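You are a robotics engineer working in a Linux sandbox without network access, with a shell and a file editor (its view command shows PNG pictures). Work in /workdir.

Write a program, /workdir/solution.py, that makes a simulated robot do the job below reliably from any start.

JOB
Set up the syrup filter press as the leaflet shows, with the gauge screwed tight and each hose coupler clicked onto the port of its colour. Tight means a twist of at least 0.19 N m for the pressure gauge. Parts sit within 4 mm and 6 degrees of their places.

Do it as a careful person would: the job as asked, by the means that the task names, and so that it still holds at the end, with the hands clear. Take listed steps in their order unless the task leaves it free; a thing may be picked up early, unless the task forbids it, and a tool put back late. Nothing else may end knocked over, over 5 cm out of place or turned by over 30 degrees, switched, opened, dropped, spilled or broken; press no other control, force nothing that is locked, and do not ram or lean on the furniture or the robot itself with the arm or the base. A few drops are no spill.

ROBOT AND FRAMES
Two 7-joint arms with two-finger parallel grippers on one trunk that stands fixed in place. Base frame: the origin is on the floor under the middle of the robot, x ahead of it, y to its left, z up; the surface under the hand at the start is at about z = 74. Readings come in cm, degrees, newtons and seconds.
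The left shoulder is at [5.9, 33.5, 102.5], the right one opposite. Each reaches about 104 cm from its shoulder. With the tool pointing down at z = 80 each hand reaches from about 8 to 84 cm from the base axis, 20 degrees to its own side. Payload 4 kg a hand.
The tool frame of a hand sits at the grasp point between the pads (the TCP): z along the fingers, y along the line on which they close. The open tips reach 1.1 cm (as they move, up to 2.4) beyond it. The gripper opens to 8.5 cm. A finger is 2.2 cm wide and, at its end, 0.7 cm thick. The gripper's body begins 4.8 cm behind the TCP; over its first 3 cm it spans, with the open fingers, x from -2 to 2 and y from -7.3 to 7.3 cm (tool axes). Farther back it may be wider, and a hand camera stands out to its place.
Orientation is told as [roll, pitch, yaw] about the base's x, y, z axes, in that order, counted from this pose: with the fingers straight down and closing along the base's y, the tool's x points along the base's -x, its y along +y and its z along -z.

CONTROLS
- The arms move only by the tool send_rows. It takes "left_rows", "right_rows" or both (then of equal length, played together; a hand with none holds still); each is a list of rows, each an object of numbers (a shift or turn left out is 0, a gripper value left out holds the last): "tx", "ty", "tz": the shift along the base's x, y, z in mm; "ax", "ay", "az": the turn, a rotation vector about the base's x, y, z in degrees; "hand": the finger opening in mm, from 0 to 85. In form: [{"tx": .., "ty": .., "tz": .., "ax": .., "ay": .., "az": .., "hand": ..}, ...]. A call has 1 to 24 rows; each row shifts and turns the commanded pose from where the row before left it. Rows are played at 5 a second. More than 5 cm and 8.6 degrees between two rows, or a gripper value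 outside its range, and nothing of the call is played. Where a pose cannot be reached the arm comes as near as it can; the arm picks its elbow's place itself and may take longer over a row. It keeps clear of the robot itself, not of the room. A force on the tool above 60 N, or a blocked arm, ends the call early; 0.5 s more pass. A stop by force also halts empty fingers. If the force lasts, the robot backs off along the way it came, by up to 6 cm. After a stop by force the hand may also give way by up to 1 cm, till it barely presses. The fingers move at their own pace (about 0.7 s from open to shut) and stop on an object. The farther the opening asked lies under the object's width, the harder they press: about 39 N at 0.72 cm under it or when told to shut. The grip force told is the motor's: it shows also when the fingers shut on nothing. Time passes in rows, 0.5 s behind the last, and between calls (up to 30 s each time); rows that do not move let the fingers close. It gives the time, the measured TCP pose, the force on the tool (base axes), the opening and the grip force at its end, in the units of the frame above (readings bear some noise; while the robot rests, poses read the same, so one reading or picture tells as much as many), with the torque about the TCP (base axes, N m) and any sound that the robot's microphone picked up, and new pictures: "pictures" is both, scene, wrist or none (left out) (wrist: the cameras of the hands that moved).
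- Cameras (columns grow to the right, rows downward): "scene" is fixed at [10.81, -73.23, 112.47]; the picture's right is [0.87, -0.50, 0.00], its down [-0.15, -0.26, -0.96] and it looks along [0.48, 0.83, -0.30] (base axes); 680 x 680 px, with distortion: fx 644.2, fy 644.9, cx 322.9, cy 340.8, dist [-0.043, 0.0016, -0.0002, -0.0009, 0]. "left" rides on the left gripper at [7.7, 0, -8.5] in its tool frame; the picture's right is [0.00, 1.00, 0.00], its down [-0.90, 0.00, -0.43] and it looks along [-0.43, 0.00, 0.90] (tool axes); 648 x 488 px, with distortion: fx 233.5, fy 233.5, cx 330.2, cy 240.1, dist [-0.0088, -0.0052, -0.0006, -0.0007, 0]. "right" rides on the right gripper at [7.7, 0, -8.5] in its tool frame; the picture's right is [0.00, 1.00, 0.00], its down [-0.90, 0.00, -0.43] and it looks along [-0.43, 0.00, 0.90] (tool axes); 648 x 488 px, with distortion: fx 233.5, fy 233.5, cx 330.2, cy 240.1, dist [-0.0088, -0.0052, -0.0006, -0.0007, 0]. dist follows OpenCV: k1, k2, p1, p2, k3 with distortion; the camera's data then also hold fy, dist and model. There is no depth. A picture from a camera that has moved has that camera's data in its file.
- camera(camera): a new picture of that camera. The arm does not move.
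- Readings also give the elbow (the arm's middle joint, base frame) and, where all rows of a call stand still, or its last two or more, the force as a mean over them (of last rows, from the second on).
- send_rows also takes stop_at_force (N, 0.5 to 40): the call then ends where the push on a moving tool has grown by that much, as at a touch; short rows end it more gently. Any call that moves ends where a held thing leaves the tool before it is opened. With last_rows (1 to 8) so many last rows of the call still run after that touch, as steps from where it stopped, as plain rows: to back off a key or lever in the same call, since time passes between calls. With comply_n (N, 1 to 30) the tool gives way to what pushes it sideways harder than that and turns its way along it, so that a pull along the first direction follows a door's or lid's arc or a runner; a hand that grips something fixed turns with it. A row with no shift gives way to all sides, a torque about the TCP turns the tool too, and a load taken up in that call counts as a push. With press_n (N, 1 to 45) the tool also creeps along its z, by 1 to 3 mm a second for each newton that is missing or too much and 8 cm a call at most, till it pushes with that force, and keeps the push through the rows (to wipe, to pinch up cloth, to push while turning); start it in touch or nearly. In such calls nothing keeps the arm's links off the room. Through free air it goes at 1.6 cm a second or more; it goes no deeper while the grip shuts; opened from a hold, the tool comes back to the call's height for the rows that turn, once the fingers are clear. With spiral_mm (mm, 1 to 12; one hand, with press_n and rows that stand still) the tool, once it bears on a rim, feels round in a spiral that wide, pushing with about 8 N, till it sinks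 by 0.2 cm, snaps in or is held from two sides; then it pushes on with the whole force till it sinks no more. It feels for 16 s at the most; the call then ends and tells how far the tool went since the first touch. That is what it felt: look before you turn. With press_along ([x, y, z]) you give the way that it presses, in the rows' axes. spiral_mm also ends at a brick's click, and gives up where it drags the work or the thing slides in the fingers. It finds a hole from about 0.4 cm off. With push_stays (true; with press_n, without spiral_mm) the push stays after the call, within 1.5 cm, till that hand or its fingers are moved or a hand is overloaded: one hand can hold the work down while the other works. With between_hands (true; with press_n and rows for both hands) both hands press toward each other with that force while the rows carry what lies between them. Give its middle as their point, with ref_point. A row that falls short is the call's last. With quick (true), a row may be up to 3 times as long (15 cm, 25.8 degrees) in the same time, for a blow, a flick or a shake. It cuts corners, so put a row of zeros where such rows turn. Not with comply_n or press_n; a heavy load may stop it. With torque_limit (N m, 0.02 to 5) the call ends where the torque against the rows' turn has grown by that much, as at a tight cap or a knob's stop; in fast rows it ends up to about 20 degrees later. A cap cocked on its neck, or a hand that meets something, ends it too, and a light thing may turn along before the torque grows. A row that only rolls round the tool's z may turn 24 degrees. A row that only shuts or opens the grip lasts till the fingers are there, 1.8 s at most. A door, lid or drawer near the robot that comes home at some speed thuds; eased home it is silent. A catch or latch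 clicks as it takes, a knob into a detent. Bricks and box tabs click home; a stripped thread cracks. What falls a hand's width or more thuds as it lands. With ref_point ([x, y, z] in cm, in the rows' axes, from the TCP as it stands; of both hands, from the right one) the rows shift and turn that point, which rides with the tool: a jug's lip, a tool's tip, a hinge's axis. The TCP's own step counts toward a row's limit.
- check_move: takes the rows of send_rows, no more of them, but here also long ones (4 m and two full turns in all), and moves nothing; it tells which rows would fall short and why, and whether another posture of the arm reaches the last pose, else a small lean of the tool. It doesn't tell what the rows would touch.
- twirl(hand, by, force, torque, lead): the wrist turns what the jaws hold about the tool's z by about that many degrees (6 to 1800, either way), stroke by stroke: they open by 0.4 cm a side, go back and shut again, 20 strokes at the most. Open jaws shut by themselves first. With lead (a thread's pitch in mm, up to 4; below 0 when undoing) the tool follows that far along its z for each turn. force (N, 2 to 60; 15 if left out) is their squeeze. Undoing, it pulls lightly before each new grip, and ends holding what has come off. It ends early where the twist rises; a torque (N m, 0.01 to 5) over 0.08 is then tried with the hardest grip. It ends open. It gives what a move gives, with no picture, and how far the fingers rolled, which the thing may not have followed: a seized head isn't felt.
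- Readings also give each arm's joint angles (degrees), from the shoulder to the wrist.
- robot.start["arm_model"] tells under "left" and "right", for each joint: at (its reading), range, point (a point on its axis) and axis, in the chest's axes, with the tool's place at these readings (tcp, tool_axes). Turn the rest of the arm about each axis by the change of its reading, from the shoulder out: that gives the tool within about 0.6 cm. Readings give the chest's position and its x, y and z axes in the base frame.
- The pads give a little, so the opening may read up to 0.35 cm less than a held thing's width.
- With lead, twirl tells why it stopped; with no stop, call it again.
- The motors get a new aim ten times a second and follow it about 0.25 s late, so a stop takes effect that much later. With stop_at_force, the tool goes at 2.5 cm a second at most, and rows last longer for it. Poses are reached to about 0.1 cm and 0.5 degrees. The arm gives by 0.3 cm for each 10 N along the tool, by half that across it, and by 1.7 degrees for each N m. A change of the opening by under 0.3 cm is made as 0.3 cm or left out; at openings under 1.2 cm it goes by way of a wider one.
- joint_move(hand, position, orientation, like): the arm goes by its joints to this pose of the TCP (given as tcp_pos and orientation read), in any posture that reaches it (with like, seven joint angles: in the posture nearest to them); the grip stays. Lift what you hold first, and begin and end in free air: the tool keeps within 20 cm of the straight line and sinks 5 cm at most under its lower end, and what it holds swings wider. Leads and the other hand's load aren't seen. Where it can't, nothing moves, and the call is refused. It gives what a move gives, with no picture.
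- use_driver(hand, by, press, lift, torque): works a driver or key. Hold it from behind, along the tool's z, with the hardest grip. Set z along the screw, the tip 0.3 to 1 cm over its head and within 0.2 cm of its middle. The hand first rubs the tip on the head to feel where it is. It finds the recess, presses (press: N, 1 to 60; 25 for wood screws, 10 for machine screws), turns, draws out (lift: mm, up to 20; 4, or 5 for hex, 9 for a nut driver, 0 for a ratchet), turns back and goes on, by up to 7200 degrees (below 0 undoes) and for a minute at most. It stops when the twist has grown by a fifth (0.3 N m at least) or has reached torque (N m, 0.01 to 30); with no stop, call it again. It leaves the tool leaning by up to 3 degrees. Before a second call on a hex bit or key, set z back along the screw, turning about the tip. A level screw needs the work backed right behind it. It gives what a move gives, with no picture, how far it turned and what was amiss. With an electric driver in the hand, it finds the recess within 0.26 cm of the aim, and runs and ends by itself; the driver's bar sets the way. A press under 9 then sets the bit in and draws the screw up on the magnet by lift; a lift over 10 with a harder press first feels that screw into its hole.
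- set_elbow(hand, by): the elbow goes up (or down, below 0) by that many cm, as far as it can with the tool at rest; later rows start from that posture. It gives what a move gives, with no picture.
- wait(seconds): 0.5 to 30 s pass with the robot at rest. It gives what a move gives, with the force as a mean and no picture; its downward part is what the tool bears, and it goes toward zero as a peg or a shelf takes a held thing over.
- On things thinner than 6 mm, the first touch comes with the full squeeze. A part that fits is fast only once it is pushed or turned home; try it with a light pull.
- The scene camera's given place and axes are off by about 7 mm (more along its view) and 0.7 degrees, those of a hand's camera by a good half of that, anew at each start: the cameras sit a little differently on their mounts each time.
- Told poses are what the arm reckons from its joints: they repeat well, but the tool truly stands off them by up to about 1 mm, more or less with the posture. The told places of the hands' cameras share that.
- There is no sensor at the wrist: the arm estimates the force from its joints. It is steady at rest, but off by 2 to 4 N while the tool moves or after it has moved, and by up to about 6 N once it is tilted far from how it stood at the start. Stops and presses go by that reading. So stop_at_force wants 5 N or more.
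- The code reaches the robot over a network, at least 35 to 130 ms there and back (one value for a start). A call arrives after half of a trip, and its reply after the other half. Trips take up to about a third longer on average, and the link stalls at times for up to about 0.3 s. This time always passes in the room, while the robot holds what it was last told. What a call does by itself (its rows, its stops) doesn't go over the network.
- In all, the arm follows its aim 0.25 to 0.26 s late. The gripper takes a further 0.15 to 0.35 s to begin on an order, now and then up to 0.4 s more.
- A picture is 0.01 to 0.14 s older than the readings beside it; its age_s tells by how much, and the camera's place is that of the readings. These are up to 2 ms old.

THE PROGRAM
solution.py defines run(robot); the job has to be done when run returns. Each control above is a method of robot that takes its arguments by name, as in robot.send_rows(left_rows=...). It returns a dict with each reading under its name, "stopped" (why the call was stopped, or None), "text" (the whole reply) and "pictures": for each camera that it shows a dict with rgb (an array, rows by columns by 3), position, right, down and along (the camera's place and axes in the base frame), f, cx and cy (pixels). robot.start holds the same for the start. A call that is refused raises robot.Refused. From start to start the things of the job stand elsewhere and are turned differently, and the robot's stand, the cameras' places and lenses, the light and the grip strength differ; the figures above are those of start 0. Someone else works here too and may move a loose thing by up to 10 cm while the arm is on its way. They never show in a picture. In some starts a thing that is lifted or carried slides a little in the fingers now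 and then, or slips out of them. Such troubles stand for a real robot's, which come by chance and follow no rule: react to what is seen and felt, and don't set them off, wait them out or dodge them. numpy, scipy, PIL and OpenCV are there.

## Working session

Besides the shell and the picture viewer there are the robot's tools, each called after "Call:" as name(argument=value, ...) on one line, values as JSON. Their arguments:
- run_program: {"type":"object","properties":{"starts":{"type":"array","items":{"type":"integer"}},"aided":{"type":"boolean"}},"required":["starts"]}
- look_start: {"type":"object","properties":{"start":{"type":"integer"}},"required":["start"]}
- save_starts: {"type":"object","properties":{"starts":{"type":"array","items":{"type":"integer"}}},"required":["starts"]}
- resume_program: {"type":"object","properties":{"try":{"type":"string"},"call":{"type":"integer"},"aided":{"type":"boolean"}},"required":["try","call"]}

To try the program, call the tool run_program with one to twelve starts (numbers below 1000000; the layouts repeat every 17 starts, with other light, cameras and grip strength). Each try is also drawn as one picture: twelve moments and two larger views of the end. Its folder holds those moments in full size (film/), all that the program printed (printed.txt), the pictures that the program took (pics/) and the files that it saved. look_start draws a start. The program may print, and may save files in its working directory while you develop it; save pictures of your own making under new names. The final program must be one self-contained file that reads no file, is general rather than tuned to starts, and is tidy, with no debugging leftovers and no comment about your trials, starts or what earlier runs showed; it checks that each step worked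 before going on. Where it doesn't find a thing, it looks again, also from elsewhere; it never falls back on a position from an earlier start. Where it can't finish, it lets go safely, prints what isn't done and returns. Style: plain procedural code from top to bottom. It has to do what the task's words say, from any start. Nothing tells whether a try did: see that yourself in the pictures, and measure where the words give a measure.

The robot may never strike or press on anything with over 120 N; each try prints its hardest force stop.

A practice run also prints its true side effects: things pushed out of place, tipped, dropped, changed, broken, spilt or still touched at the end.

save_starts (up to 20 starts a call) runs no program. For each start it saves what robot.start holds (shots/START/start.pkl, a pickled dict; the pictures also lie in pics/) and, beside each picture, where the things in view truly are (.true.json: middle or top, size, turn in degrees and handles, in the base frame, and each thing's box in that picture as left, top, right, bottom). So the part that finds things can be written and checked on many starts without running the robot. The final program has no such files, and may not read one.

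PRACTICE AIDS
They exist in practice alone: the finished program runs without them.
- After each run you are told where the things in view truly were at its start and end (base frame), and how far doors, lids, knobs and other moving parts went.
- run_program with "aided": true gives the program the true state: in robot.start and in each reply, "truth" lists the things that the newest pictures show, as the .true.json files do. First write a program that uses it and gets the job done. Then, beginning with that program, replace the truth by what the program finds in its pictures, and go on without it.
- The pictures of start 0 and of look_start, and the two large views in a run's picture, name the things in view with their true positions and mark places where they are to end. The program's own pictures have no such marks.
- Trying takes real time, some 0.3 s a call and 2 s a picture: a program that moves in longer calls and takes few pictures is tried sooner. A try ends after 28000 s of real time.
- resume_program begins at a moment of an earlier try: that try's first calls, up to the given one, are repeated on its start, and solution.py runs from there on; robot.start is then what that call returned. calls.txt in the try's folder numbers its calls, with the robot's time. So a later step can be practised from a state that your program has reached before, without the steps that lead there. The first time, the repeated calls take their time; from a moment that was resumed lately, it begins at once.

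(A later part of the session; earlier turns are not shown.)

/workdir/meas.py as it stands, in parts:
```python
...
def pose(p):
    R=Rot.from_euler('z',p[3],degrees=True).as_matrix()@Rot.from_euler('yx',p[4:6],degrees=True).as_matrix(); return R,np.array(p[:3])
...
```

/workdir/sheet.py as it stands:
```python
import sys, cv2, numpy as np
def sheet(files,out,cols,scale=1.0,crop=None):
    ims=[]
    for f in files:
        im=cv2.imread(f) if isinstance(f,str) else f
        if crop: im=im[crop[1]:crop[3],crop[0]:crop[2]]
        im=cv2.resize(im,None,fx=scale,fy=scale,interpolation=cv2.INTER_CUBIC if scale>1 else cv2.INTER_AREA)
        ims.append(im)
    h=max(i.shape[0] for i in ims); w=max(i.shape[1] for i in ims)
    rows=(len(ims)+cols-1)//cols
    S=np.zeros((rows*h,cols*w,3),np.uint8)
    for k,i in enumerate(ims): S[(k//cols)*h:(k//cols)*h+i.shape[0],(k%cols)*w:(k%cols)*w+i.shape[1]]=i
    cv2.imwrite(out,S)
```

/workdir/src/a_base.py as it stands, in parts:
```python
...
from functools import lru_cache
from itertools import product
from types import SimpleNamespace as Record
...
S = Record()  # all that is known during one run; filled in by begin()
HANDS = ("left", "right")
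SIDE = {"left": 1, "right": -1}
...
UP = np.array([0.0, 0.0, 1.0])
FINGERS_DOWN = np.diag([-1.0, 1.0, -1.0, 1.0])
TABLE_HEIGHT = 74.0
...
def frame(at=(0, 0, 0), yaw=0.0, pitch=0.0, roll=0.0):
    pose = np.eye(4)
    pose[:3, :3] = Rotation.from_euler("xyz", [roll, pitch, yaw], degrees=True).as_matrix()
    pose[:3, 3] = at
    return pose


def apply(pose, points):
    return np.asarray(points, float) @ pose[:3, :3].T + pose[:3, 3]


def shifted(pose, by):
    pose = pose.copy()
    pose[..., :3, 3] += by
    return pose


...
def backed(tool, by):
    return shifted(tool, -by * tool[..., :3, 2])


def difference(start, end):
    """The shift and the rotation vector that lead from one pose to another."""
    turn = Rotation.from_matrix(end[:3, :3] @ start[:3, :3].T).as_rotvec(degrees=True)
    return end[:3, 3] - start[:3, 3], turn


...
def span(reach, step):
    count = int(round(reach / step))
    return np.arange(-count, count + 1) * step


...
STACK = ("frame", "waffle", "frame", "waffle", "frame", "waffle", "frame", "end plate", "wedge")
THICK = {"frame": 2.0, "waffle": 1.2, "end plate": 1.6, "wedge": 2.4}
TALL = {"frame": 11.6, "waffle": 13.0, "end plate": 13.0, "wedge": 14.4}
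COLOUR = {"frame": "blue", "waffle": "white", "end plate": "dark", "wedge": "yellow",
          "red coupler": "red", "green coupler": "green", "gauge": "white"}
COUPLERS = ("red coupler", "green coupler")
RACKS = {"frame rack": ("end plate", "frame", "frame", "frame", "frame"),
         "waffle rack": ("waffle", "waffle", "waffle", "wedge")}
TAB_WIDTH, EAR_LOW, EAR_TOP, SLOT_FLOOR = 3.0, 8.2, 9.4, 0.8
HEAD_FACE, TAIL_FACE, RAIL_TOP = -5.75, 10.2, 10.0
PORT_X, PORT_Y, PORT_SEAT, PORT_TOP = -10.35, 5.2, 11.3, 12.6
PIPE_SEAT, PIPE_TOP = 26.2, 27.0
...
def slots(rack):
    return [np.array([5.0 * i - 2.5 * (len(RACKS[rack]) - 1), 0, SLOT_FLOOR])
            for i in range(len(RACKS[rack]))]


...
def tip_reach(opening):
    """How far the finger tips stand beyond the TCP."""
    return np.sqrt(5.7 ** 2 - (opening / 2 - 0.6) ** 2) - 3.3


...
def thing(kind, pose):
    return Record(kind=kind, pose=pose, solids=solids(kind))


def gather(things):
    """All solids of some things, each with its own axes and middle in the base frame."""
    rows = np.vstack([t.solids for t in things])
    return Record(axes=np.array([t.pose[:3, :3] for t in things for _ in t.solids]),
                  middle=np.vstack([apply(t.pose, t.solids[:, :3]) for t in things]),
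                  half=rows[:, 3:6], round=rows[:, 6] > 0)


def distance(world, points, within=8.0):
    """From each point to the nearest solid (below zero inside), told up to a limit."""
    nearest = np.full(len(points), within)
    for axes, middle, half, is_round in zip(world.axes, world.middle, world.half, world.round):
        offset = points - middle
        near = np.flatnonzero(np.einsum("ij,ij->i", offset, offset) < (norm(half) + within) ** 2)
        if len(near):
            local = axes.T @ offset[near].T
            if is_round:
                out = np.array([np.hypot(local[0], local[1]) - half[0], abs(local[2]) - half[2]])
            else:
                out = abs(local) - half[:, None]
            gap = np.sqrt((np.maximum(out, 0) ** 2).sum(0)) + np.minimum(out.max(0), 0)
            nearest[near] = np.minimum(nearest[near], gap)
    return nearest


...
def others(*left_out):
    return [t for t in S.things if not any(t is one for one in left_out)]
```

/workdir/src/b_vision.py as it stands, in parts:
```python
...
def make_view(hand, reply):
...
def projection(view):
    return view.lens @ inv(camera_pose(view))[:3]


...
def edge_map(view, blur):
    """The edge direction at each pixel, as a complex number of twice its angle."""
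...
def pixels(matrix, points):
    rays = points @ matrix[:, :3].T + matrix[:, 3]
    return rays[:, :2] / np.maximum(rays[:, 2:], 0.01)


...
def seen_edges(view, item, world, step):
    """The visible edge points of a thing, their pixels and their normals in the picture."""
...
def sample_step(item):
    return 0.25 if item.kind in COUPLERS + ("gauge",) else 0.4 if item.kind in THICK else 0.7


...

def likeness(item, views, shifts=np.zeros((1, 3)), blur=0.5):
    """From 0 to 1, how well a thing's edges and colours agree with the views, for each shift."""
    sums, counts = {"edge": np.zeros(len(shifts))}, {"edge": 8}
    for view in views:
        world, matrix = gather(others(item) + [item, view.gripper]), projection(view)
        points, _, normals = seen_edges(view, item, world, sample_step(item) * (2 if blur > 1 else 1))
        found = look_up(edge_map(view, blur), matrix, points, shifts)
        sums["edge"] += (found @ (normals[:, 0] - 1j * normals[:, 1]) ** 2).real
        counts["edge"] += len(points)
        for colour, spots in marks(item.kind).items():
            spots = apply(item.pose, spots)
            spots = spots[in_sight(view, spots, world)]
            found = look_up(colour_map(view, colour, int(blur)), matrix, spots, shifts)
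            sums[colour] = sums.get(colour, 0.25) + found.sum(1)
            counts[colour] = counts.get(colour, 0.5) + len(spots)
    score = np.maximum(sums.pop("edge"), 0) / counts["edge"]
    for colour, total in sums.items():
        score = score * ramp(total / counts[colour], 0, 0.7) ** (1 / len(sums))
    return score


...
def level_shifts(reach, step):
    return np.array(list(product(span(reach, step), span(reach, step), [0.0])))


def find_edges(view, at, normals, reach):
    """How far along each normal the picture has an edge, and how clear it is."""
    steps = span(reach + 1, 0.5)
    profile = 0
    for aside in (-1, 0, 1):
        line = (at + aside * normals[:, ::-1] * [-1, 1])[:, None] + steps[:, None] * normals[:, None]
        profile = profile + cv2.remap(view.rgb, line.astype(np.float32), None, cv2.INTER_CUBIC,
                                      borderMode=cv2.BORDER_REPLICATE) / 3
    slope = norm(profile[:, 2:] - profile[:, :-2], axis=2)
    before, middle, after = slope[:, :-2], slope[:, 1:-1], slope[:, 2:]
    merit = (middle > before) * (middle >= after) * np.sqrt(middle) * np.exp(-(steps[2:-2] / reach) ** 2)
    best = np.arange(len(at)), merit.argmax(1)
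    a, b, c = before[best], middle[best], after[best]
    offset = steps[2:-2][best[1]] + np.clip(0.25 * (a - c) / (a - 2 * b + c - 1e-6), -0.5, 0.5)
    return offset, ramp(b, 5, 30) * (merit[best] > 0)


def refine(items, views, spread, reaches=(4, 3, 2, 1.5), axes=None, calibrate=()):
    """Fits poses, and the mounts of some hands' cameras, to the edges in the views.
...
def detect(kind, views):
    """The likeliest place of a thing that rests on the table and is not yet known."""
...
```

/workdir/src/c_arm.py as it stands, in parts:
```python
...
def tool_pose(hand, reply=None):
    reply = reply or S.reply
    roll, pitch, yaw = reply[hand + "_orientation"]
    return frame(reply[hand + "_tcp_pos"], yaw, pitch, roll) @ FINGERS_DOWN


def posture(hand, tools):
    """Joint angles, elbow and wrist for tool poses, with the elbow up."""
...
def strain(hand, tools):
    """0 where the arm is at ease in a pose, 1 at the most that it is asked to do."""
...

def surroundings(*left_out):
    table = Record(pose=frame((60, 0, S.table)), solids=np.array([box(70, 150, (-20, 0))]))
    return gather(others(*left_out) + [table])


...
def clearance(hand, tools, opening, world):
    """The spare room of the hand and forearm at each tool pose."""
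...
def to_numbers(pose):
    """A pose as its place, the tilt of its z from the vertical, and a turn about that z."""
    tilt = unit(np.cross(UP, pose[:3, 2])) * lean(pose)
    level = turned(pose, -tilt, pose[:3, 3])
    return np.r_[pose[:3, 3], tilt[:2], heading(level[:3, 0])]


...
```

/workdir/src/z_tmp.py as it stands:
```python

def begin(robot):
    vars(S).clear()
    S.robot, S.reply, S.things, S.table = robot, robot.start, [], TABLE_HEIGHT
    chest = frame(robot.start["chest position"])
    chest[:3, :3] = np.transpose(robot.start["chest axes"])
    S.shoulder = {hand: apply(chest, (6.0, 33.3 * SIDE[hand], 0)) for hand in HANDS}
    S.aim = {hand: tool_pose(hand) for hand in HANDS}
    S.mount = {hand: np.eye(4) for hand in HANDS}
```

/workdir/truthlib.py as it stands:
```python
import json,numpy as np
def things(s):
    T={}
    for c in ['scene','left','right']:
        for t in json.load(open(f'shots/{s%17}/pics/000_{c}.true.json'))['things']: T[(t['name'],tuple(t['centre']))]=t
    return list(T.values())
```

View /workdir/start0/pics/000_scene.png

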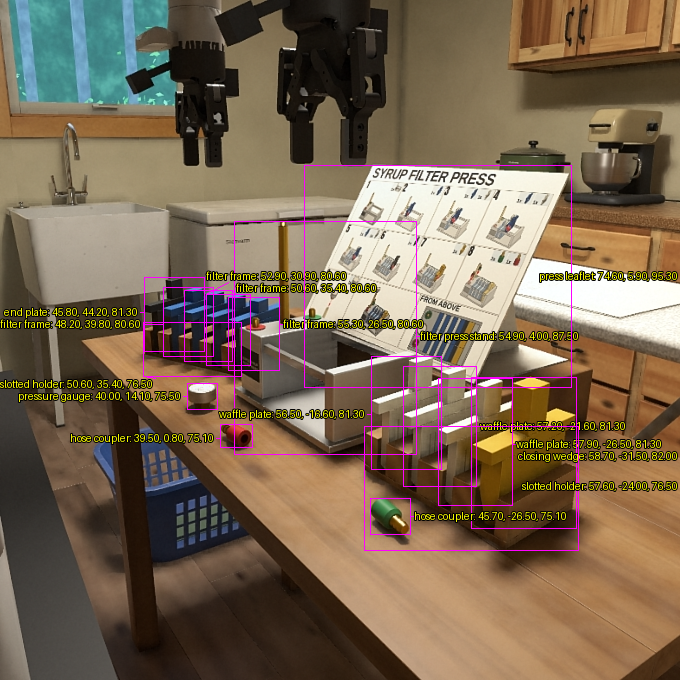

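```bash
cd /workdir && python -c "
from sheet import sheet
sheet([f'runs/006_start{s}/pics/{p}.png' for s in (1,4,16) for p in ('007_left','008_right')],'tmp/s.png',2)"
```

```text
(no output)
```

View /workdir/tmp/s.png

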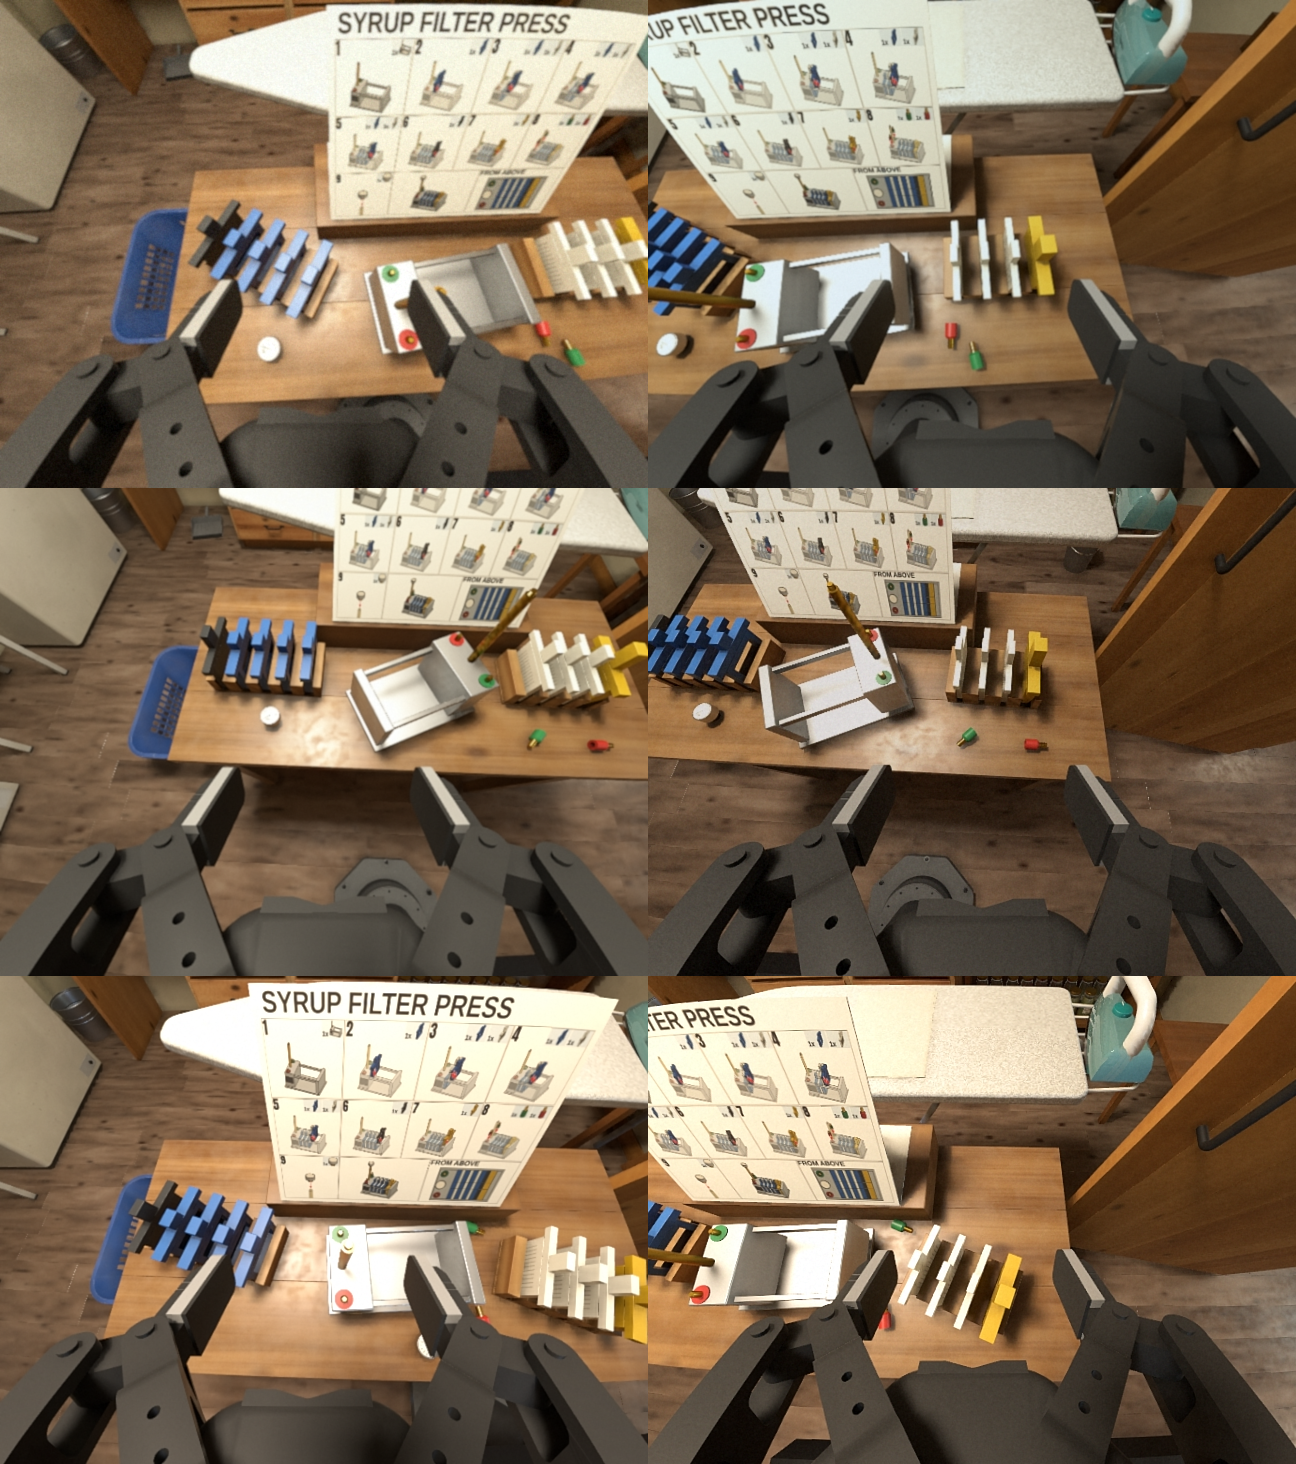

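```bash
cd /workdir && cat > off.py <<'EOF'
"""offline helpers: load the sources, logs; draw"""
import glob, pickle, time, sys, os
src=''.join(open(f).read() for f in sorted(glob.glob('/workdir/src/*.py')))
open('/workdir/tmp/_all.py','w').write(src)
exec(compile(src,'/workdir/tmp/_all.py','exec'),globals())
np.set_printoptions(precision=2,suppress=True,linewidth=200)
from sheet import sheet
import truthlib
def load(d):
    out=[]
    if not os.path.exists(d+'/log.pkl'): d=glob.glob(f'/workdir/runs/{d}')[0]
    with open(d+'/log.pkl','rb') as f:
        while True:
            try: e=pickle.load(f)
            except Exception: break
            r=e[3]
            for c,p in (r.get('pictures') or {}).items(): p['rgb']=cv2.imdecode(p['rgb'],1)[:,:,::-1]
            out.append(e)
    return out
class Fake:
    Refused=Exception
    def __init__(s,start): s.start=start
def draw(view,items=None,scale=2,crop=None):
    im=cv2.resize(view.rgb.astype(np.uint8)[:,:,::-1],None,fx=scale,fy=scale,interpolation=cv2.INTER_CUBIC).copy()
    items=S.things if items is None else items
    for it in items:
        world=gather(others(it)+[it,view.gripper])
        try: _,at,_=seen_edges(view,it,world,sample_step(it)/1.5)
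        except ValueError: continue
        for u,v in (at+0.5)*scale-0.5: cv2.circle(im,(int(round(u*8)),int(round(v*8))),5,(255,0,255),-1,cv2.LINE_AA,3)
    if crop is not None:
        c=(pixels(projection(view),np.array([crop[0]]))[0]*scale).astype(int); h=crop[1]
        im=cv2.copyMakeBorder(im,h,h,h,h,0); c=np.clip(c,0,[im.shape[1]-2*h,im.shape[0]-2*h]); im=im[c[1]:c[1]+2*h,c[0]:c[0]+2*h]
    return im
EOF
python - <<'EOF'
import truthlib
for t in truthlib.things(1): print({k:v for k,v in t.items() if k!='box'})
EOF
python - <<'EOF'
import pickle
f=open('/workdir/runs/006_start1/log.pkl','rb'); e=pickle.load(f); print(e[3].keys()); print({k:v for k,v in e[3]['pictures']['left'].items() if k!='rgb'})
EOF
```

```text
{'name': 'filter press stand', 'centre': [48.1, 4.2, 87.5], 'size': [25.7, 16.0, 27.0], 'yaw': -80.0, 'tilt': 0, 'foot_top_z': [74.0, 100.9]}
{'name': 'filter frame', 'centre': [57.5, 42.3, 80.6], 'size': [2.0, 14.4, 11.6], 'yaw': -115.0, 'tilt': 0, 'foot_top_z': [74.8, 86.4]}
{'name': 'waffle plate', 'centre': [54.3, -18.3, 81.3], 'size': [1.2, 14.4, 13.0], 'yaw': -86.0, 'tilt': 0, 'foot_top_z': [74.8, 87.8]}
{'name': 'filter frame', 'centre': [55.4, 37.8, 80.6], 'size': [2.0, 14.4, 11.6], 'yaw': -115.0, 'tilt': 0, 'foot_top_z': [74.8, 86.4]}
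{'name': 'waffle plate', 'centre': [54.6, -23.3, 81.3], 'size': [1.2, 14.4, 13.0], 'yaw': -86.0, 'tilt': 0, 'foot_top_z': [74.8, 87.8]}
{'name': 'filter frame', 'centre': [53.3, 33.3, 80.6], 'size': [2.0, 14.4, 11.6], 'yaw': -115.0, 'tilt': 0, 'foot_top_z': [74.8, 86.4]}
{'name': 'waffle plate', 'centre': [54.9, -28.3, 81.3], 'size': [1.2, 14.4, 13.0], 'yaw': -86.0, 'tilt': 0, 'foot_top_z': [74.8, 87.8]}
{'name': 'filter frame', 'centre': [51.1, 28.8, 80.6], 'size': [2.0, 14.4, 11.6], 'yaw': -115.0, 'tilt': 0, 'foot_top_z': [74.8, 86.4]}
{'name': 'end plate', 'centre': [59.7, 46.8, 81.3], 'size': [1.6, 14.4, 13.0], 'yaw': -115.0, 'tilt': 0, 'foot_top_z': [74.8, 87.8]}
{'name': 'closing wedge', 'centre': [55.3, -33.3, 82.0], 'size': [2.4, 14.4, 14.4], 'yaw': -86.0, 'tilt': 0, 'foot_top_z': [74.8, 89.2]}
{'name': 'pressure gauge', 'centre': [39.2, 36.7, 75.5], 'size': [4.2, 4.2, 3.1], 'yaw': -151.0, 'tilt': 0, 'foot_top_z': [74.0, 77.1]}
{'name': 'hose coupler', 'centre': [41.4, -17.0, 75.1], 'size': [2.3, 2.3, 4.6], 'yaw': -180.0, 'tilt': 90, 'foot_top_z': [74.0, 76.3]}
{'name': 'hose coupler', 'centre': [38.0, -21.6, 75.1], 'size': [2.3, 2.3, 4.6], 'yaw': 16.0, 'tilt': 90, 'foot_top_z': [74.0, 76.3]}
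{'name': 'press leaflet', 'centre': [73.1, 4.5, 95.3], 'size': [42.0, 19.3, 26.5], 'yaw': -88.0, 'tilt': 0, 'foot_top_z': [82.0, 108.5]}
{'name': 'slotted holder', 'centre': [55.4, 37.8, 76.5], 'size': [25.8, 12.0, 5.0], 'yaw': -115.0, 'tilt': 0, 'foot_top_z': [74.0, 79.0]}
{'name': 'slotted holder', 'centre': [54.8, -25.8, 76.5], 'size': [20.8, 12.0, 5.0], 'yaw': -86.0, 'tilt': 0, 'foot_top_z': [74.0, 79.0]}
dict_keys(['stopped', 'text', 'clock', 'left_tcp_pos', 'left_orientation', 'left_ft_force', 'left_wrist_torque', 'left_grip_width', 'left_grip_force', 'left_joint angles', 'left_elbow', 'right_tcp_pos', 'right_orientation', 'right_ft_force', 'right_wrist_torque', 'right_grip_width', 'right_grip_force', 'right_joint angles', 'right_elbow', 'chest position', 'chest axes', 'pictures', 'arm_model'])
{'position': array([ 43.17,  18.92, 113.21]), 'right': array([-1.e-04,  1.e+00, -4.e-04]), 'down': array([9.018e-01, 3.000e-04, 4.322e-01]), 'along': array([ 4.322e-01, -3.000e-04, -9.018e-01]), 'f': 233.5, 'cx': 330.2, 'cy': 240.1, 'fy': 233.5, 'dist': array([-0.0088, -0.0052, -0.0006, -0.0007,  0.    ]), 'model': 'radial', 'age_s': 0.013}
```

```bash
cd /workdir && cat > t_detect.py <<'EOF'
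from off import *
ims=[]
for d in sys.argv[1:]:
    L=load(d); s=int(d.split('start')[-1])
    begin(Fake(L[0][3]))
    views=[make_view(h,L[0][3]) for h in HANDS]
    for n,name,k,r,st in L:
        if name=='camera': views.append(make_view(k['camera'],{**last,'pictures':r['pictures']}))
        elif 'left_tcp_pos' in r: last=r
    print('==',s)
    for kind in ('stand','frame rack','waffle rack','leaflet','gauge')+COUPLERS:
        t=time.time(); it=detect(kind,views)
        if it is None: print(kind,None); continue
        S.things.append(it)
        if kind=='stand': S.stand=it
        if kind=='waffle rack':
            refine(S.things,views,(0.7,0.7,0,0,0,3),calibrate=HANDS)
            print([ (to_numbers(i.pose), likeness(i,views)) for i in S.things])
            print([difference(np.eye(4),S.mount[h]) for h in HANDS])
        print(kind,round(it.score,2),to_numbers(it.pose),round(time.time()-t,1))
    for t in truthlib.things(s):
        if t['name'] not in('filter frame','waffle plate','end plate','closing wedge'): print('    ',t['name'],t['centre'],t['yaw'])
    ims+=[draw(v,scale=1.5)[130:600] for v in views[2:]]
sheet(ims,'tmp/s.png',2)
EOF
python t_detect.py 006_start1 006_start4 006_start16
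```

```text
== 1
stand 0.47 [ 48.05   4.48  74.    -0.    -0.   -79.96] 0.8
frame rack 0.4 [  55.41   38.24   74.     -0.      0.   -115.19] 1.9
[(array([ 48.17,   4.14,  74.  ,  -0.  ,  -0.  , -79.6 ]), array([0.69])), (array([  55.47,   37.86,   74.  ,   -0.  ,    0.  , -115.26]), array([0.67])), (array([ 54.84, -25.79,  74.  ,  -0.  ,  -0.  , -86.28]), array([0.61]))]
[(array([0.23, 0.23, 0.01]), array([0.29, 0.14, 0.13])), (array([-0.01,  0.19,  0.71]), array([0.34, 0.  , 0.22]))]
waffle rack 0.48 [ 54.84 -25.79  74.    -0.    -0.   -86.28] 3.0
leaflet 0.73 [63.63  4.21 82.4  -1.05 29.98  2.02] 0.3
gauge 0.75 [39.23 36.69 74.   -0.   -0.    3.  ] 0.5
red coupler 0.37 [ 43.69 -16.99  75.15  -1.1  -89.99 179.3 ] 0.6
green coupler 0.31 [ 35.85 -22.16  75.15 -29.91  84.89  19.41] 0.4
     filter press stand [48.1, 4.2, 87.5] -80.0
     pressure gauge [39.2, 36.7, 75.5] -151.0
     hose coupler [41.4, -17.0, 75.1] -180.0
     hose coupler [38.0, -21.6, 75.1] 16.0
     press leaflet [73.1, 4.5, 95.3] -88.0
     slotted holder [55.4, 37.8, 76.5] -115.0
     slotted holder [54.8, -25.8, 76.5] -86.0
== 4
stand 0.47 [ 67.9    5.14  74.    -0.    -0.   112.51] 1.6
frame rack 0.41 [ 76.22  38.17  74.     0.     0.   -94.06] 1.5
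[(array([ 67.58,   5.02,  74.  ,  -0.  ,  -0.  , 112.46]), array([0.67])), (array([ 75.94,  38.02,  74.  ,   0.  ,  -0.  , -94.27]), array([0.64])), (array([ 72.16, -28.2 ,  74.  ,  -0.  ,  -0.  , -95.04]), array([0.61]))]
[(array([ 0.24,  0.28, -0.07]), array([-0.  , -0.09,  0.04])), (array([0.  , 0.21, 0.41]), array([-0.34,  0.22, -0.25]))]
waffle rack 0.43 [ 72.16 -28.2   74.    -0.    -0.   -95.04] 2.3
leaflet 0.83 [83.28  1.89 82.4   1.36 29.97 -2.61] 0.2
gauge 0.67 [63.21 36.76 74.   -0.   -0.    4.5 ] 0.4
red coupler 0.52 [ 56.61 -34.68  75.15  89.93  -3.65 -92.32] 0.6
green coupler 0.38 [ 59.46 -23.45  75.15 -63.33 -63.95 135.28] 0.4
     filter press stand [67.6, 4.9, 87.5] 112.0
     pressure gauge [63.2, 36.7, 75.5] -105.0
     hose coupler [56.4, -36.9, 75.1] -94.0
     hose coupler [57.8, -21.8, 75.1] 133.0
     slotted holder [72.1, -28.2, 76.5] -95.0
== 16
stand 0.3 [ 48.66  45.05  74.    -0.     0.   -87.37] 0.6
frame rack 0.42 [  54.6    80.57   74.      0.     -0.   -105.98] 1.3
[(array([ 48.81,  45.04,  74.  ,  -0.  ,  -0.  , -87.37]), array([0.45])), (array([  54.7 ,   80.49,   74.  ,    0.  ,   -0.  , -105.96]), array([0.45])), (array([  46.25,   13.72,   74.  ,   -0.  ,    0.  , -111.69]), array([0.44]))]
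[(array([-0.02,  0.05,  0.09]), array([-0.1 , -0.02, -0.02])), (array([-0.63,  0.08, -0.13]), array([-0.28,  0.66, -0.07]))]
waffle rack 0.39 [  46.25   13.72   74.     -0.      0.   -111.69] 2.3
leaflet 0.57 [60.5  47.06 82.4   0.68 29.99 -1.29] 0.2
gauge 0.31 [97.3 37.7 74.   0.  -0.  -4.5] 0.5
red coupler 0.33 [ 37.27  27.61  75.15 -12.34  89.15   7.88] 0.5
green coupler 0.42 [56.51 57.16 74.    0.    0.   -0.  ] 0.5
     filter press stand [49.0, 45.7, 87.5] -87.0
     pressure gauge [35.4, 40.2, 75.5] 42.0
     hose coupler [39.7, 28.6, 75.1] 9.0
     hose coupler [57.7, 26.8, 75.1] -113.0
     press leaflet [70.3, 46.2, 95.3] -92.0
     slotted holder [46.0, 13.3, 76.5] -112.0
     slotted holder [54.9, 81.0, 76.5] -106.0
```

View /workdir/tmp/s.png

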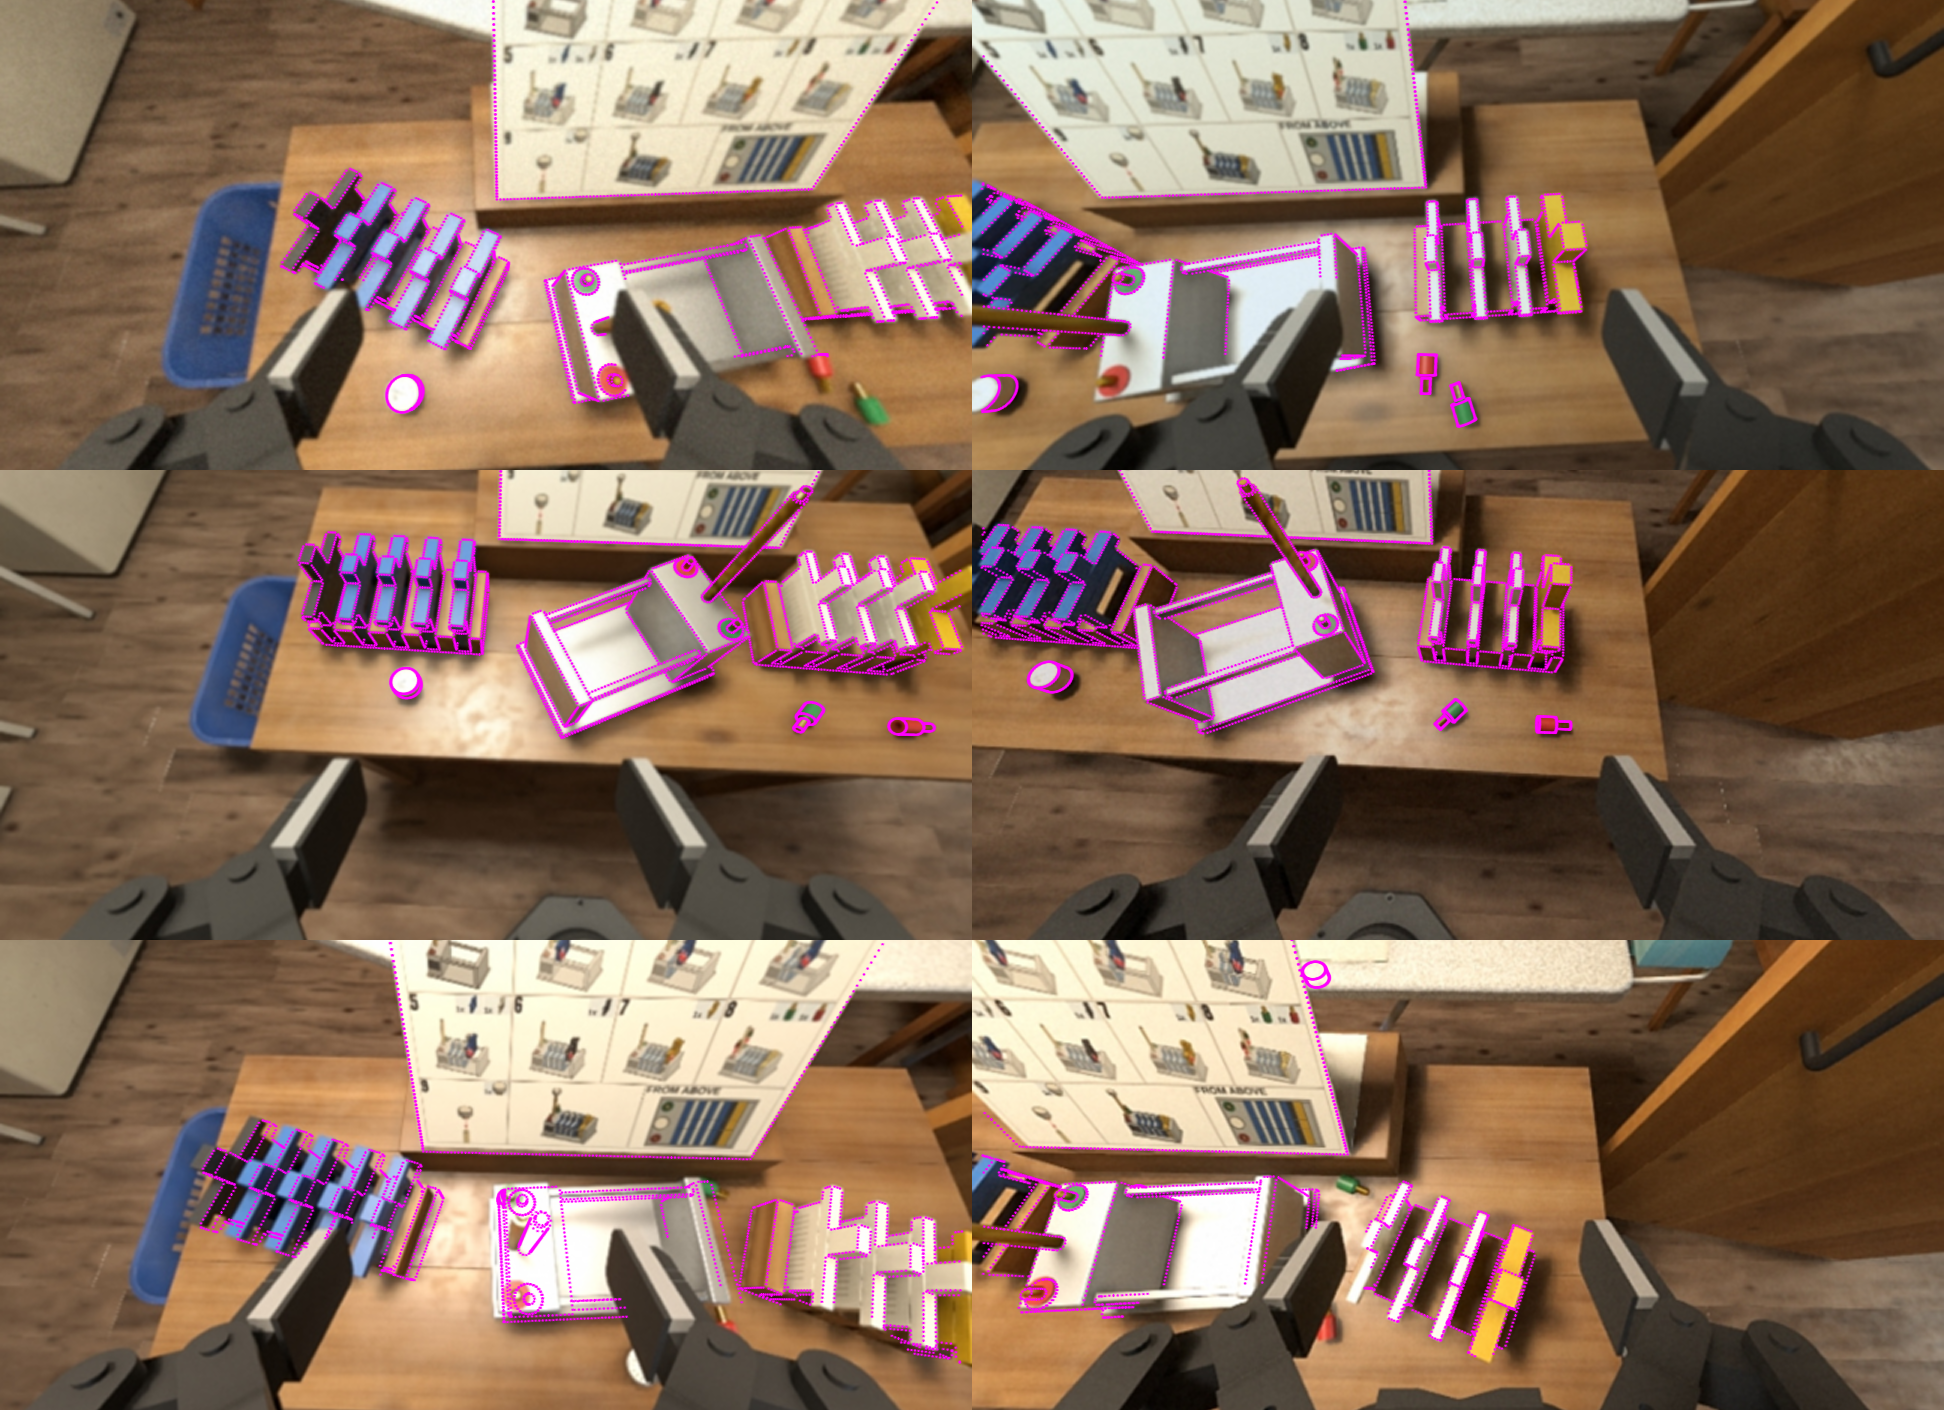

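```bash
cd /workdir && python - <<'EOF'
import re
p='src/b_vision.py'; s=open(p).read()
s=s.replace('''def find_edges(view, at, normals, reach):
    """How far along each normal the picture has an edge, and how clear it is."""
    steps''','''def find_edges(view, at, normals, reach):
    """How far along each normal the picture has an edge, and how clear it is."""
    if reach > 4:
        jumps = level_shifts(reach, 1)[:, :2]
        edges = edge_map(view, 1.0)
        column, row = (at + jumps[:, None]).round().astype(int).transpose(2, 0, 1)
        found = edges[row.clip(0, edges.shape[0] - 1), column.clip(0, edges.shape[1] - 1)]
        jump = jumps[agreement(found, normals).argmax()]
        offset, weight = find_edges(view, at + jump, normals, 3)
        return offset + normals @ jump, weight
    steps''')
s=s.replace('''def likeness(item''','''def agreement(found, normals):
    return (found @ (normals[:, 0] - 1j * normals[:, 1]) ** 2).real


def likeness(item''',1)
s=s.replace('''sums["edge"] += (found @ (normals[:, 0] - 1j * normals[:, 1]) ** 2).real''','''sums["edge"] += agreement(found, normals)''')
open(p,'w').write(s)
p='src/a_base.py'; s=open(p).read()
old=s[s.index('    nearest = np.full(len(points), within)'):s.index('        offset = points - middle')]
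s=s.replace(old,'''    nearest = np.full(len(points), within)
    extent = np.einsum("mij,mj->mi", abs(world.axes), world.half) + within
    close = ((world.middle + extent > points.min(0)) & (world.middle - extent < points.max(0))).all(1)
    for axes, middle, half, is_round in zip(world.axes[close], world.middle[close], world.half[close],
                                            world.round[close]):
''')
s=s.replace("from itertools import product","from heapq import heapify, heappop, heappush\nfrom itertools import product")
open(p,'w').write(s)
EOF
sed -i 's/(0.7,0.7,0,0,0,3),calibrate/(0.7,0.7,0,0,0,3),(14,8,5,3,2,1.5),calibrate/' t_detect.py
python t_detect.py 006_start16
```

```text
== 16
stand 0.3 [ 48.66  45.05  74.    -0.     0.   -87.37] 0.7
frame rack 0.42 [  54.6    80.57   74.      0.     -0.   -105.98] 1.7
[(array([ 49.08,  45.69,  74.  ,  -0.  ,   0.  , -87.36]), array([0.7])), (array([  54.98,   81.14,   74.  ,    0.  ,   -0.  , -105.93]), array([0.71])), (array([  46.07,   13.3 ,   74.  ,   -0.  ,    0.  , -111.77]), array([0.65]))]
[(array([0.62, 0.3 , 0.23]), array([-0.1 ,  0.  , -0.02])), (array([ 0.29,  0.21, -0.51]), array([-0.12,  0.06,  0.3 ]))]
waffle rack 0.39 [  46.07   13.3    74.     -0.      0.   -111.77] 2.7
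leaflet 0.61 [60.77 46.57 82.4   0.87 29.99 -1.66] 0.2
gauge 0.3 [98.1  37.68 74.    0.   -0.   -6.  ] 0.5
red coupler 0.3 [ 37.5   28.33  75.15 -11.35  89.28   7.24] 0.5
green coupler 0.35 [  58.65   28.97   75.15   84.48  -31.03 -110.17] 0.2
     filter press stand [49.0, 45.7, 87.5] -87.0
     pressure gauge [35.4, 40.2, 75.5] 42.0
     hose coupler [39.7, 28.6, 75.1] 9.0
     hose coupler [57.7, 26.8, 75.1] -113.0
     press leaflet [70.3, 46.2, 95.3] -92.0
     slotted holder [46.0, 13.3, 76.5] -112.0
     slotted holder [54.9, 81.0, 76.5] -106.0
```

```bash
cd /workdir && rm src/z_tmp.py && cat > src/d_plan.py <<'EOF'


# ---------------------------------------------------------------- choosing a grip

APPROACH, LIFT, OPEN_BY = 5.0, 6.0, 1.2


def grip_faces(kind):
    """Where pads may press: yaw, width between the pads, half breadth, heights, lowest pad heights."""
    if kind in THICK:
        heights, floors = (EAR_TOP, TALL[kind]), (EAR_TOP + 0.3, TALL["frame"] + 0.25, TALL["waffle"] + 0.25)
        return [(0, TAB_WIDTH, THICK[kind] / 2, heights, floors), (90, THICK[kind], TAB_WIDTH / 2, heights, floors)]
    if kind in COUPLERS:
        return [(0, 2.28, 1.14, (0, 2.42), (0.35,))]
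    return [(0, 4.15, 0.85, (1.3, 3.07), (0.5, 1.0))]


@lru_cache(None)
def grips_on(kind):
    """Tool poses in a part's frame; the more of the part lies under the pads, the less they cost."""
    grips = []
    for yaw, width, half, heights, floors in grip_faces(kind):
        breadth = half if kind in THICK else 0.5
        face = np.array(list(product(np.linspace(-breadth, breadth, 15), [0], np.linspace(*heights, 25))))
        for tilt, floor, overhang in product(span(90, 10), floors, (-0.25, 0.25, 0.75, 1.25, 1.75)):
            sine, cosine = np.sin(np.radians(tilt)), np.cos(np.radians(tilt))
            for side in {np.sign(tilt) or 1, np.sign(tilt) or -1}:
                tips = frame((side * (1.1 * cosine - half - overhang), 0, floor + 1.1 * abs(sine)), 0, tilt)
                x, _, z = apply(inv(tips), face).T
                covered = (abs(x) < 1.1) & (z > 0) & (z < 3.7)
                area = covered.mean() * 2 * breadth * np.ptp(heights)
                if area > 0.9:
                    tool = backed(frame(yaw=yaw) @ tips @ FINGERS_DOWN, tip_reach(width))
                    cost = 1.2 / area + 0.3 * abs(x[covered].mean()) + (0.4 if yaw else 0)
                    grips.append(Record(tool=tool, width=width, cost=cost))
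    return grips


def symmetries(kind):
    return np.array([frame(yaw=yaw) for yaw in range(0, 360, 180 if kind in THICK else 15)])


def effort(hand, tools):
    """The cost of the hardest among some tool poses (last axis); infinite out of reach."""
    most = strain(hand, tools).max(-1)
    return np.where(most <= 1, 0.7 * most ** 2, np.inf)


def with_retreat(tools):
    """Adds the poses by which the open hand leaves the last of some tool poses."""
    last = tools[..., -1:, :, :]
    return np.concatenate([tools, backed(last, APPROACH / 2), backed(last, APPROACH)], -3)


def unobstructed(hand, options, costs, width, world):
    """Which rows of tool poses are within reach and touch nothing."""
    left = np.flatnonzero(np.isfinite(costs))
    for keys, opening in ((np.s_[-3:-2], width), (np.s_[-3:], width + OPEN_BY), (np.s_[:-3], width)):
        if len(left):
            spare = clearance(hand, options[left, keys].reshape(-1, 4, 4), opening, world)
            left = left[spare.reshape(len(left), -1).min(1) >= 0]
    return left


def plans(part, goals, grips, hands=HANDS):
    """Yields ways to take a part and set it at one of the goals, the cheapest first."""
    world, turns = surroundings(part), symmetries(part.kind)
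    tools = np.array([grip.tool for grip in grips])[:, None, None]
    taking = np.array([shifted(part.pose, LIFT * UP), part.pose])
    keys = [with_retreat(way @ turns[:, None] @ tools) for way in [taking] + [goal.way for goal in goals]]
    efforts = {hand: [effort(hand, options) for options in keys] for hand in hands}
    queue = [(grip.cost + goal.cost + efforts[hand][0][g].min() + efforts[hand][n][g].min(), hand, g, n, ())
             for hand, (g, grip), (n, goal) in product(hands, enumerate(grips), enumerate(goals, 1))]
    heapify(queue)
    while queue and np.isfinite(queue[0][0]):
        cost, hand, g, n, checked = heappop(queue)
        grip, goal = grips[g], goals[n - 1]
        if checked:
            yield Record(hand=hand, grip=grip, turn=turns[checked[0]], goal=goal,
                         goal_turn=turns[checked[1]], cost=cost)
            continue
        firsts = unobstructed(hand, keys[0][g], efforts[hand][0][g], grip.width, world)
        lasts = unobstructed(hand, keys[n][g], efforts[hand][n][g], grip.width, goal.world) if len(firsts) else []
        if len(lasts):
            swing = (posture(hand, keys[0][g][firsts, 0]).joints[:, None]
                     - posture(hand, keys[n][g][lasts, 0]).joints)
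            total = efforts[hand][0][g][firsts, None] + efforts[hand][n][g][lasts] + norm(swing, axis=2) / 1000
            first, last = np.unravel_index(total.argmin(), total.shape)
            heappush(queue, (grip.cost + goal.cost + total.min(), hand, g, n, (firsts[first], lasts[last])))


def on_stand(x, y, z, yaw=0.0):
    return S.stand.pose @ frame((x, y, z), yaw)


def in_stand(part):
    return inv(S.stand.pose) @ part.pose


def stack_end():
    """Where the plates that hang in the stand end, along its x."""
    return max([HEAD_FACE] + [apply(in_stand(plate), (0, 0, EAR_LOW))[0] + THICK[plate.kind] / 2
                              for plate in S.stack])


def pushed_stack(face):
    """The plates in the stand as they will be when pushed as far as a face."""
    pushed = []
    for plate in S.stack[::-1]:
        excess = max(apply(in_stand(plate), (0, 0, EAR_LOW))[0] + THICK[plate.kind] / 2 - face, 0)
        pushed.insert(0, thing(plate.kind, shifted(plate.pose, -excess * S.stand.pose[:3, 0])))
        face -= THICK[plate.kind]
    return pushed


def plate_goal(part, gap):
    """Down behind the stack and along the rails: home, or with a gap that the next plate closes."""
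    half, seat, index = THICK[part.kind] / 2, RAIL_TOP - EAR_LOW, len(S.stack)
    end = (stack_end() + gap if gap else HEAD_FACE + sum(THICK[kind] for kind in STACK[:index])) + half
    entry = end if gap else min(stack_end() + half + 0.7, (stack_end() + TAIL_FACE) / 2)
    if part.kind == "wedge":
        end = entry
    top = seat + max([EAR_TOP] + [TALL[plate.kind] for plate in S.stack]) + 0.8
    way = [on_stand(x, 0, z) for x, z in ((entry, top), (entry, seat + 0.25), (end, seat + 0.25), (end, seat))]
    fits = not gap or (index < len(STACK) - 2 and end + half + THICK[STACK[index + 1]] + 0.5 < TAIL_FACE)
    return Record(way=np.array(way), gap=gap, cost=(0.4 + 0.1 * gap) * bool(gap) if fits else np.inf,
                  world=surroundings(part, *S.stack, added=pushed_stack(end - half)))


def port_pose(kind, height):
    return on_stand(PORT_X, PORT_Y if COLOUR[kind] == "green" else -PORT_Y, height)


def goals_for(part):
    if part.kind in THICK:
        return [plate_goal(part, gap) for gap in (0, 2.2, 4.0)]
    if part.kind in COUPLERS:
        way = [port_pose(part.kind, PORT_TOP + 2), port_pose(part.kind, PORT_SEAT)]
    else:
        way = [on_stand(PORT_X, 0, z, yaw) for z, yaw in
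               ((PIPE_TOP + 2, 0), (PIPE_SEAT, -30), (PIPE_SEAT, 30), (PIPE_SEAT, 0))]
    return [Record(way=np.array(way), cost=0, world=surroundings(part))]
EOF
python - <<'EOF'
p='/workdir/src/c_arm.py'; s=open(p).read()
s=s.replace('def surroundings(*left_out):','def surroundings(*left_out, added=()):').replace('gather(others(*left_out) + [table])','gather([*others(*left_out), *added, table])')
open(p,'w').write(s)
EOF
cat > src/e_steps.py <<'EOF'


def begin(robot):
    vars(S).clear()
    S.robot, S.reply, S.things, S.stack, S.table = robot, robot.start, [], [], TABLE_HEIGHT
    chest = frame(robot.start["chest position"])
    chest[:3, :3] = np.transpose(robot.start["chest axes"])
    S.shoulder = {hand: apply(chest, (6.0, 33.3 * SIDE[hand], 0)) for hand in HANDS}
    S.aim = {hand: tool_pose(hand) for hand in HANDS}
    S.mount = {hand: np.eye(4) for hand in HANDS}
EOF
cat >> off.py <<'EOF'
def truth_world(s):
    """fills S.things from the saved truth of a layout"""
    begin(Fake(pickle.load(open(f'/workdir/shots/{s%17}/start.pkl','rb'))))
    T=truthlib.things(s); nc=0
    st=[t for t in T if 'stand' in t['name']][0]
    S.stand=thing('stand',frame((*st['centre'][:2],74),st['yaw'])); S.things.append(S.stand)
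    lf=[t for t in T if 'leaflet' in t['name']] or [dict(centre=[st['centre'][0]+24,st['centre'][1]],yaw=-90)]
    base=frame((*lf[0]['centre'][:2],74),lf[0]['yaw']+90)@frame((-9.55,0,0))
    S.things+=[thing('plinth',base),thing('leaflet',base@frame((0,0,8.4),0,30))]
    for t in T:
        c=t['centre']
        if t['name']=='slotted holder':
            rack='frame rack' if t['size'][0]>23 else 'waffle rack'; P=frame((*c[:2],74),t['yaw'])
            S.things.append(thing(rack.replace('rack','holder'),P))
            S.things+=[thing(k,P@frame(sl)) for sl,k in zip(slots(rack),RACKS[rack])]
        if 'gauge' in t['name']: S.things.append(thing('gauge',frame((*c[:2],74))))
        if 'coupler' in t['name']:
            S.things.append(thing(COUPLERS[nc],frame((*c[:2],75.14),t['yaw'])@frame((-2.3,0,0),0,90))); nc+=1
EOF
cat > t_plan.py <<'EOF'
from off import *
def desc(p):
    g=p.grip.tool; T=abs(g[0,1])>0.5
    tilt=np.degrees(np.arctan2(-g[1 if T else 0,2],-g[2,2]))
    return f"{p.hand[0]}{'T' if T else 'W'}{tilt:.0f}{'g%.0f'%p.goal.gap if getattr(p.goal,'gap',0) else ''}:{p.cost:.1f}"
for s in map(int,sys.argv[1:]):
    truth_world(s); out=[]; t0=time.time()
    for k in STACK:
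        part=min([t for t in others(*S.stack) if t.kind==k],key=lambda t:norm(t.pose[:3,3]-S.stand.pose[:3,3]))
        p=next(plans(part,goals_for(part),grips_on(k)),None)
        g=p.goal if p else goals_for(part)[0]
        part.pose=g.way[-1]
        for a,b in zip(S.stack,pushed_stack(in_stand(part)[0,3]-THICK[k]/2)): a.pose=b.pose
        S.stack.append(part); out.append(desc(p) if p else 'NONE')
    out.append('|')
    for part in [t for t in S.things if t.kind in COUPLERS]:
        for part.kind in COUPLERS:
            p=next(plans(part,goals_for(part),grips_on(part.kind)),None); out.append(desc(p) if p else 'NONE')
    out.append('|')
    for part in [t for t in S.things if t.kind=='gauge']:
        p=next(plans(part,goals_for(part),grips_on(part.kind)),None); out.append(desc(p) if p else 'NONE')
    print(s,*out,round(time.time()-t0),flush=True)
EOF
python t_plan.py $(seq 0 16)
```

```text
0 lW-10:0.4 rW-0:0.8 lW-0:0.5 rW-0:0.7 lW-0:0.5 rW-0:0.6 lW-0:0.6 lW-20:0.5 rW-0:0.2 | rW60:0.9 lW60:1.6 rW90:1.0 NONE | lW-30:0.7 3
1 lW-10:0.4 rW-0:0.6 lW-0:0.5 rW-0:0.6 lW-0:0.5 rW-0:0.6 lW-0:0.5 lW-0:0.5 rW-0:0.2 | lW-80:0.8 lW-70:0.8 lW-90:0.8 lW-70:0.9 | rW30:0.7 2
2 lW-10:0.4 rW-0:0.7 lW-0:0.5 rW-0:0.7 lW-0:0.5 rW-0:0.6 lW-0:0.5 lW-20:0.5 rW-0:0.2 | rW60:1.0 rW50:1.1 rW70:1.0 lW80:1.2 | lW-40:0.7 3
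3 lW-10:0.4 rW-0:0.7 lW-0:0.5 rW-0:0.7 lW-0:0.5 rW-0:0.6 lW-0:0.5 lW-0:0.5 rW-0:0.2 | lW-90:0.7 NONE lW-80:0.8 lW-70:0.8 | lW-0:0.7 3Traceback (most recent call last):
  File "/workdir/t_plan.py", line 9, in <module>
    part=min([t for t in others(*S.stack) if t.kind==k],key=lambda t:norm(t.pose[:3,3]-S.stand.pose[:3,3]))
ValueError: min() iterable argument is empty
```

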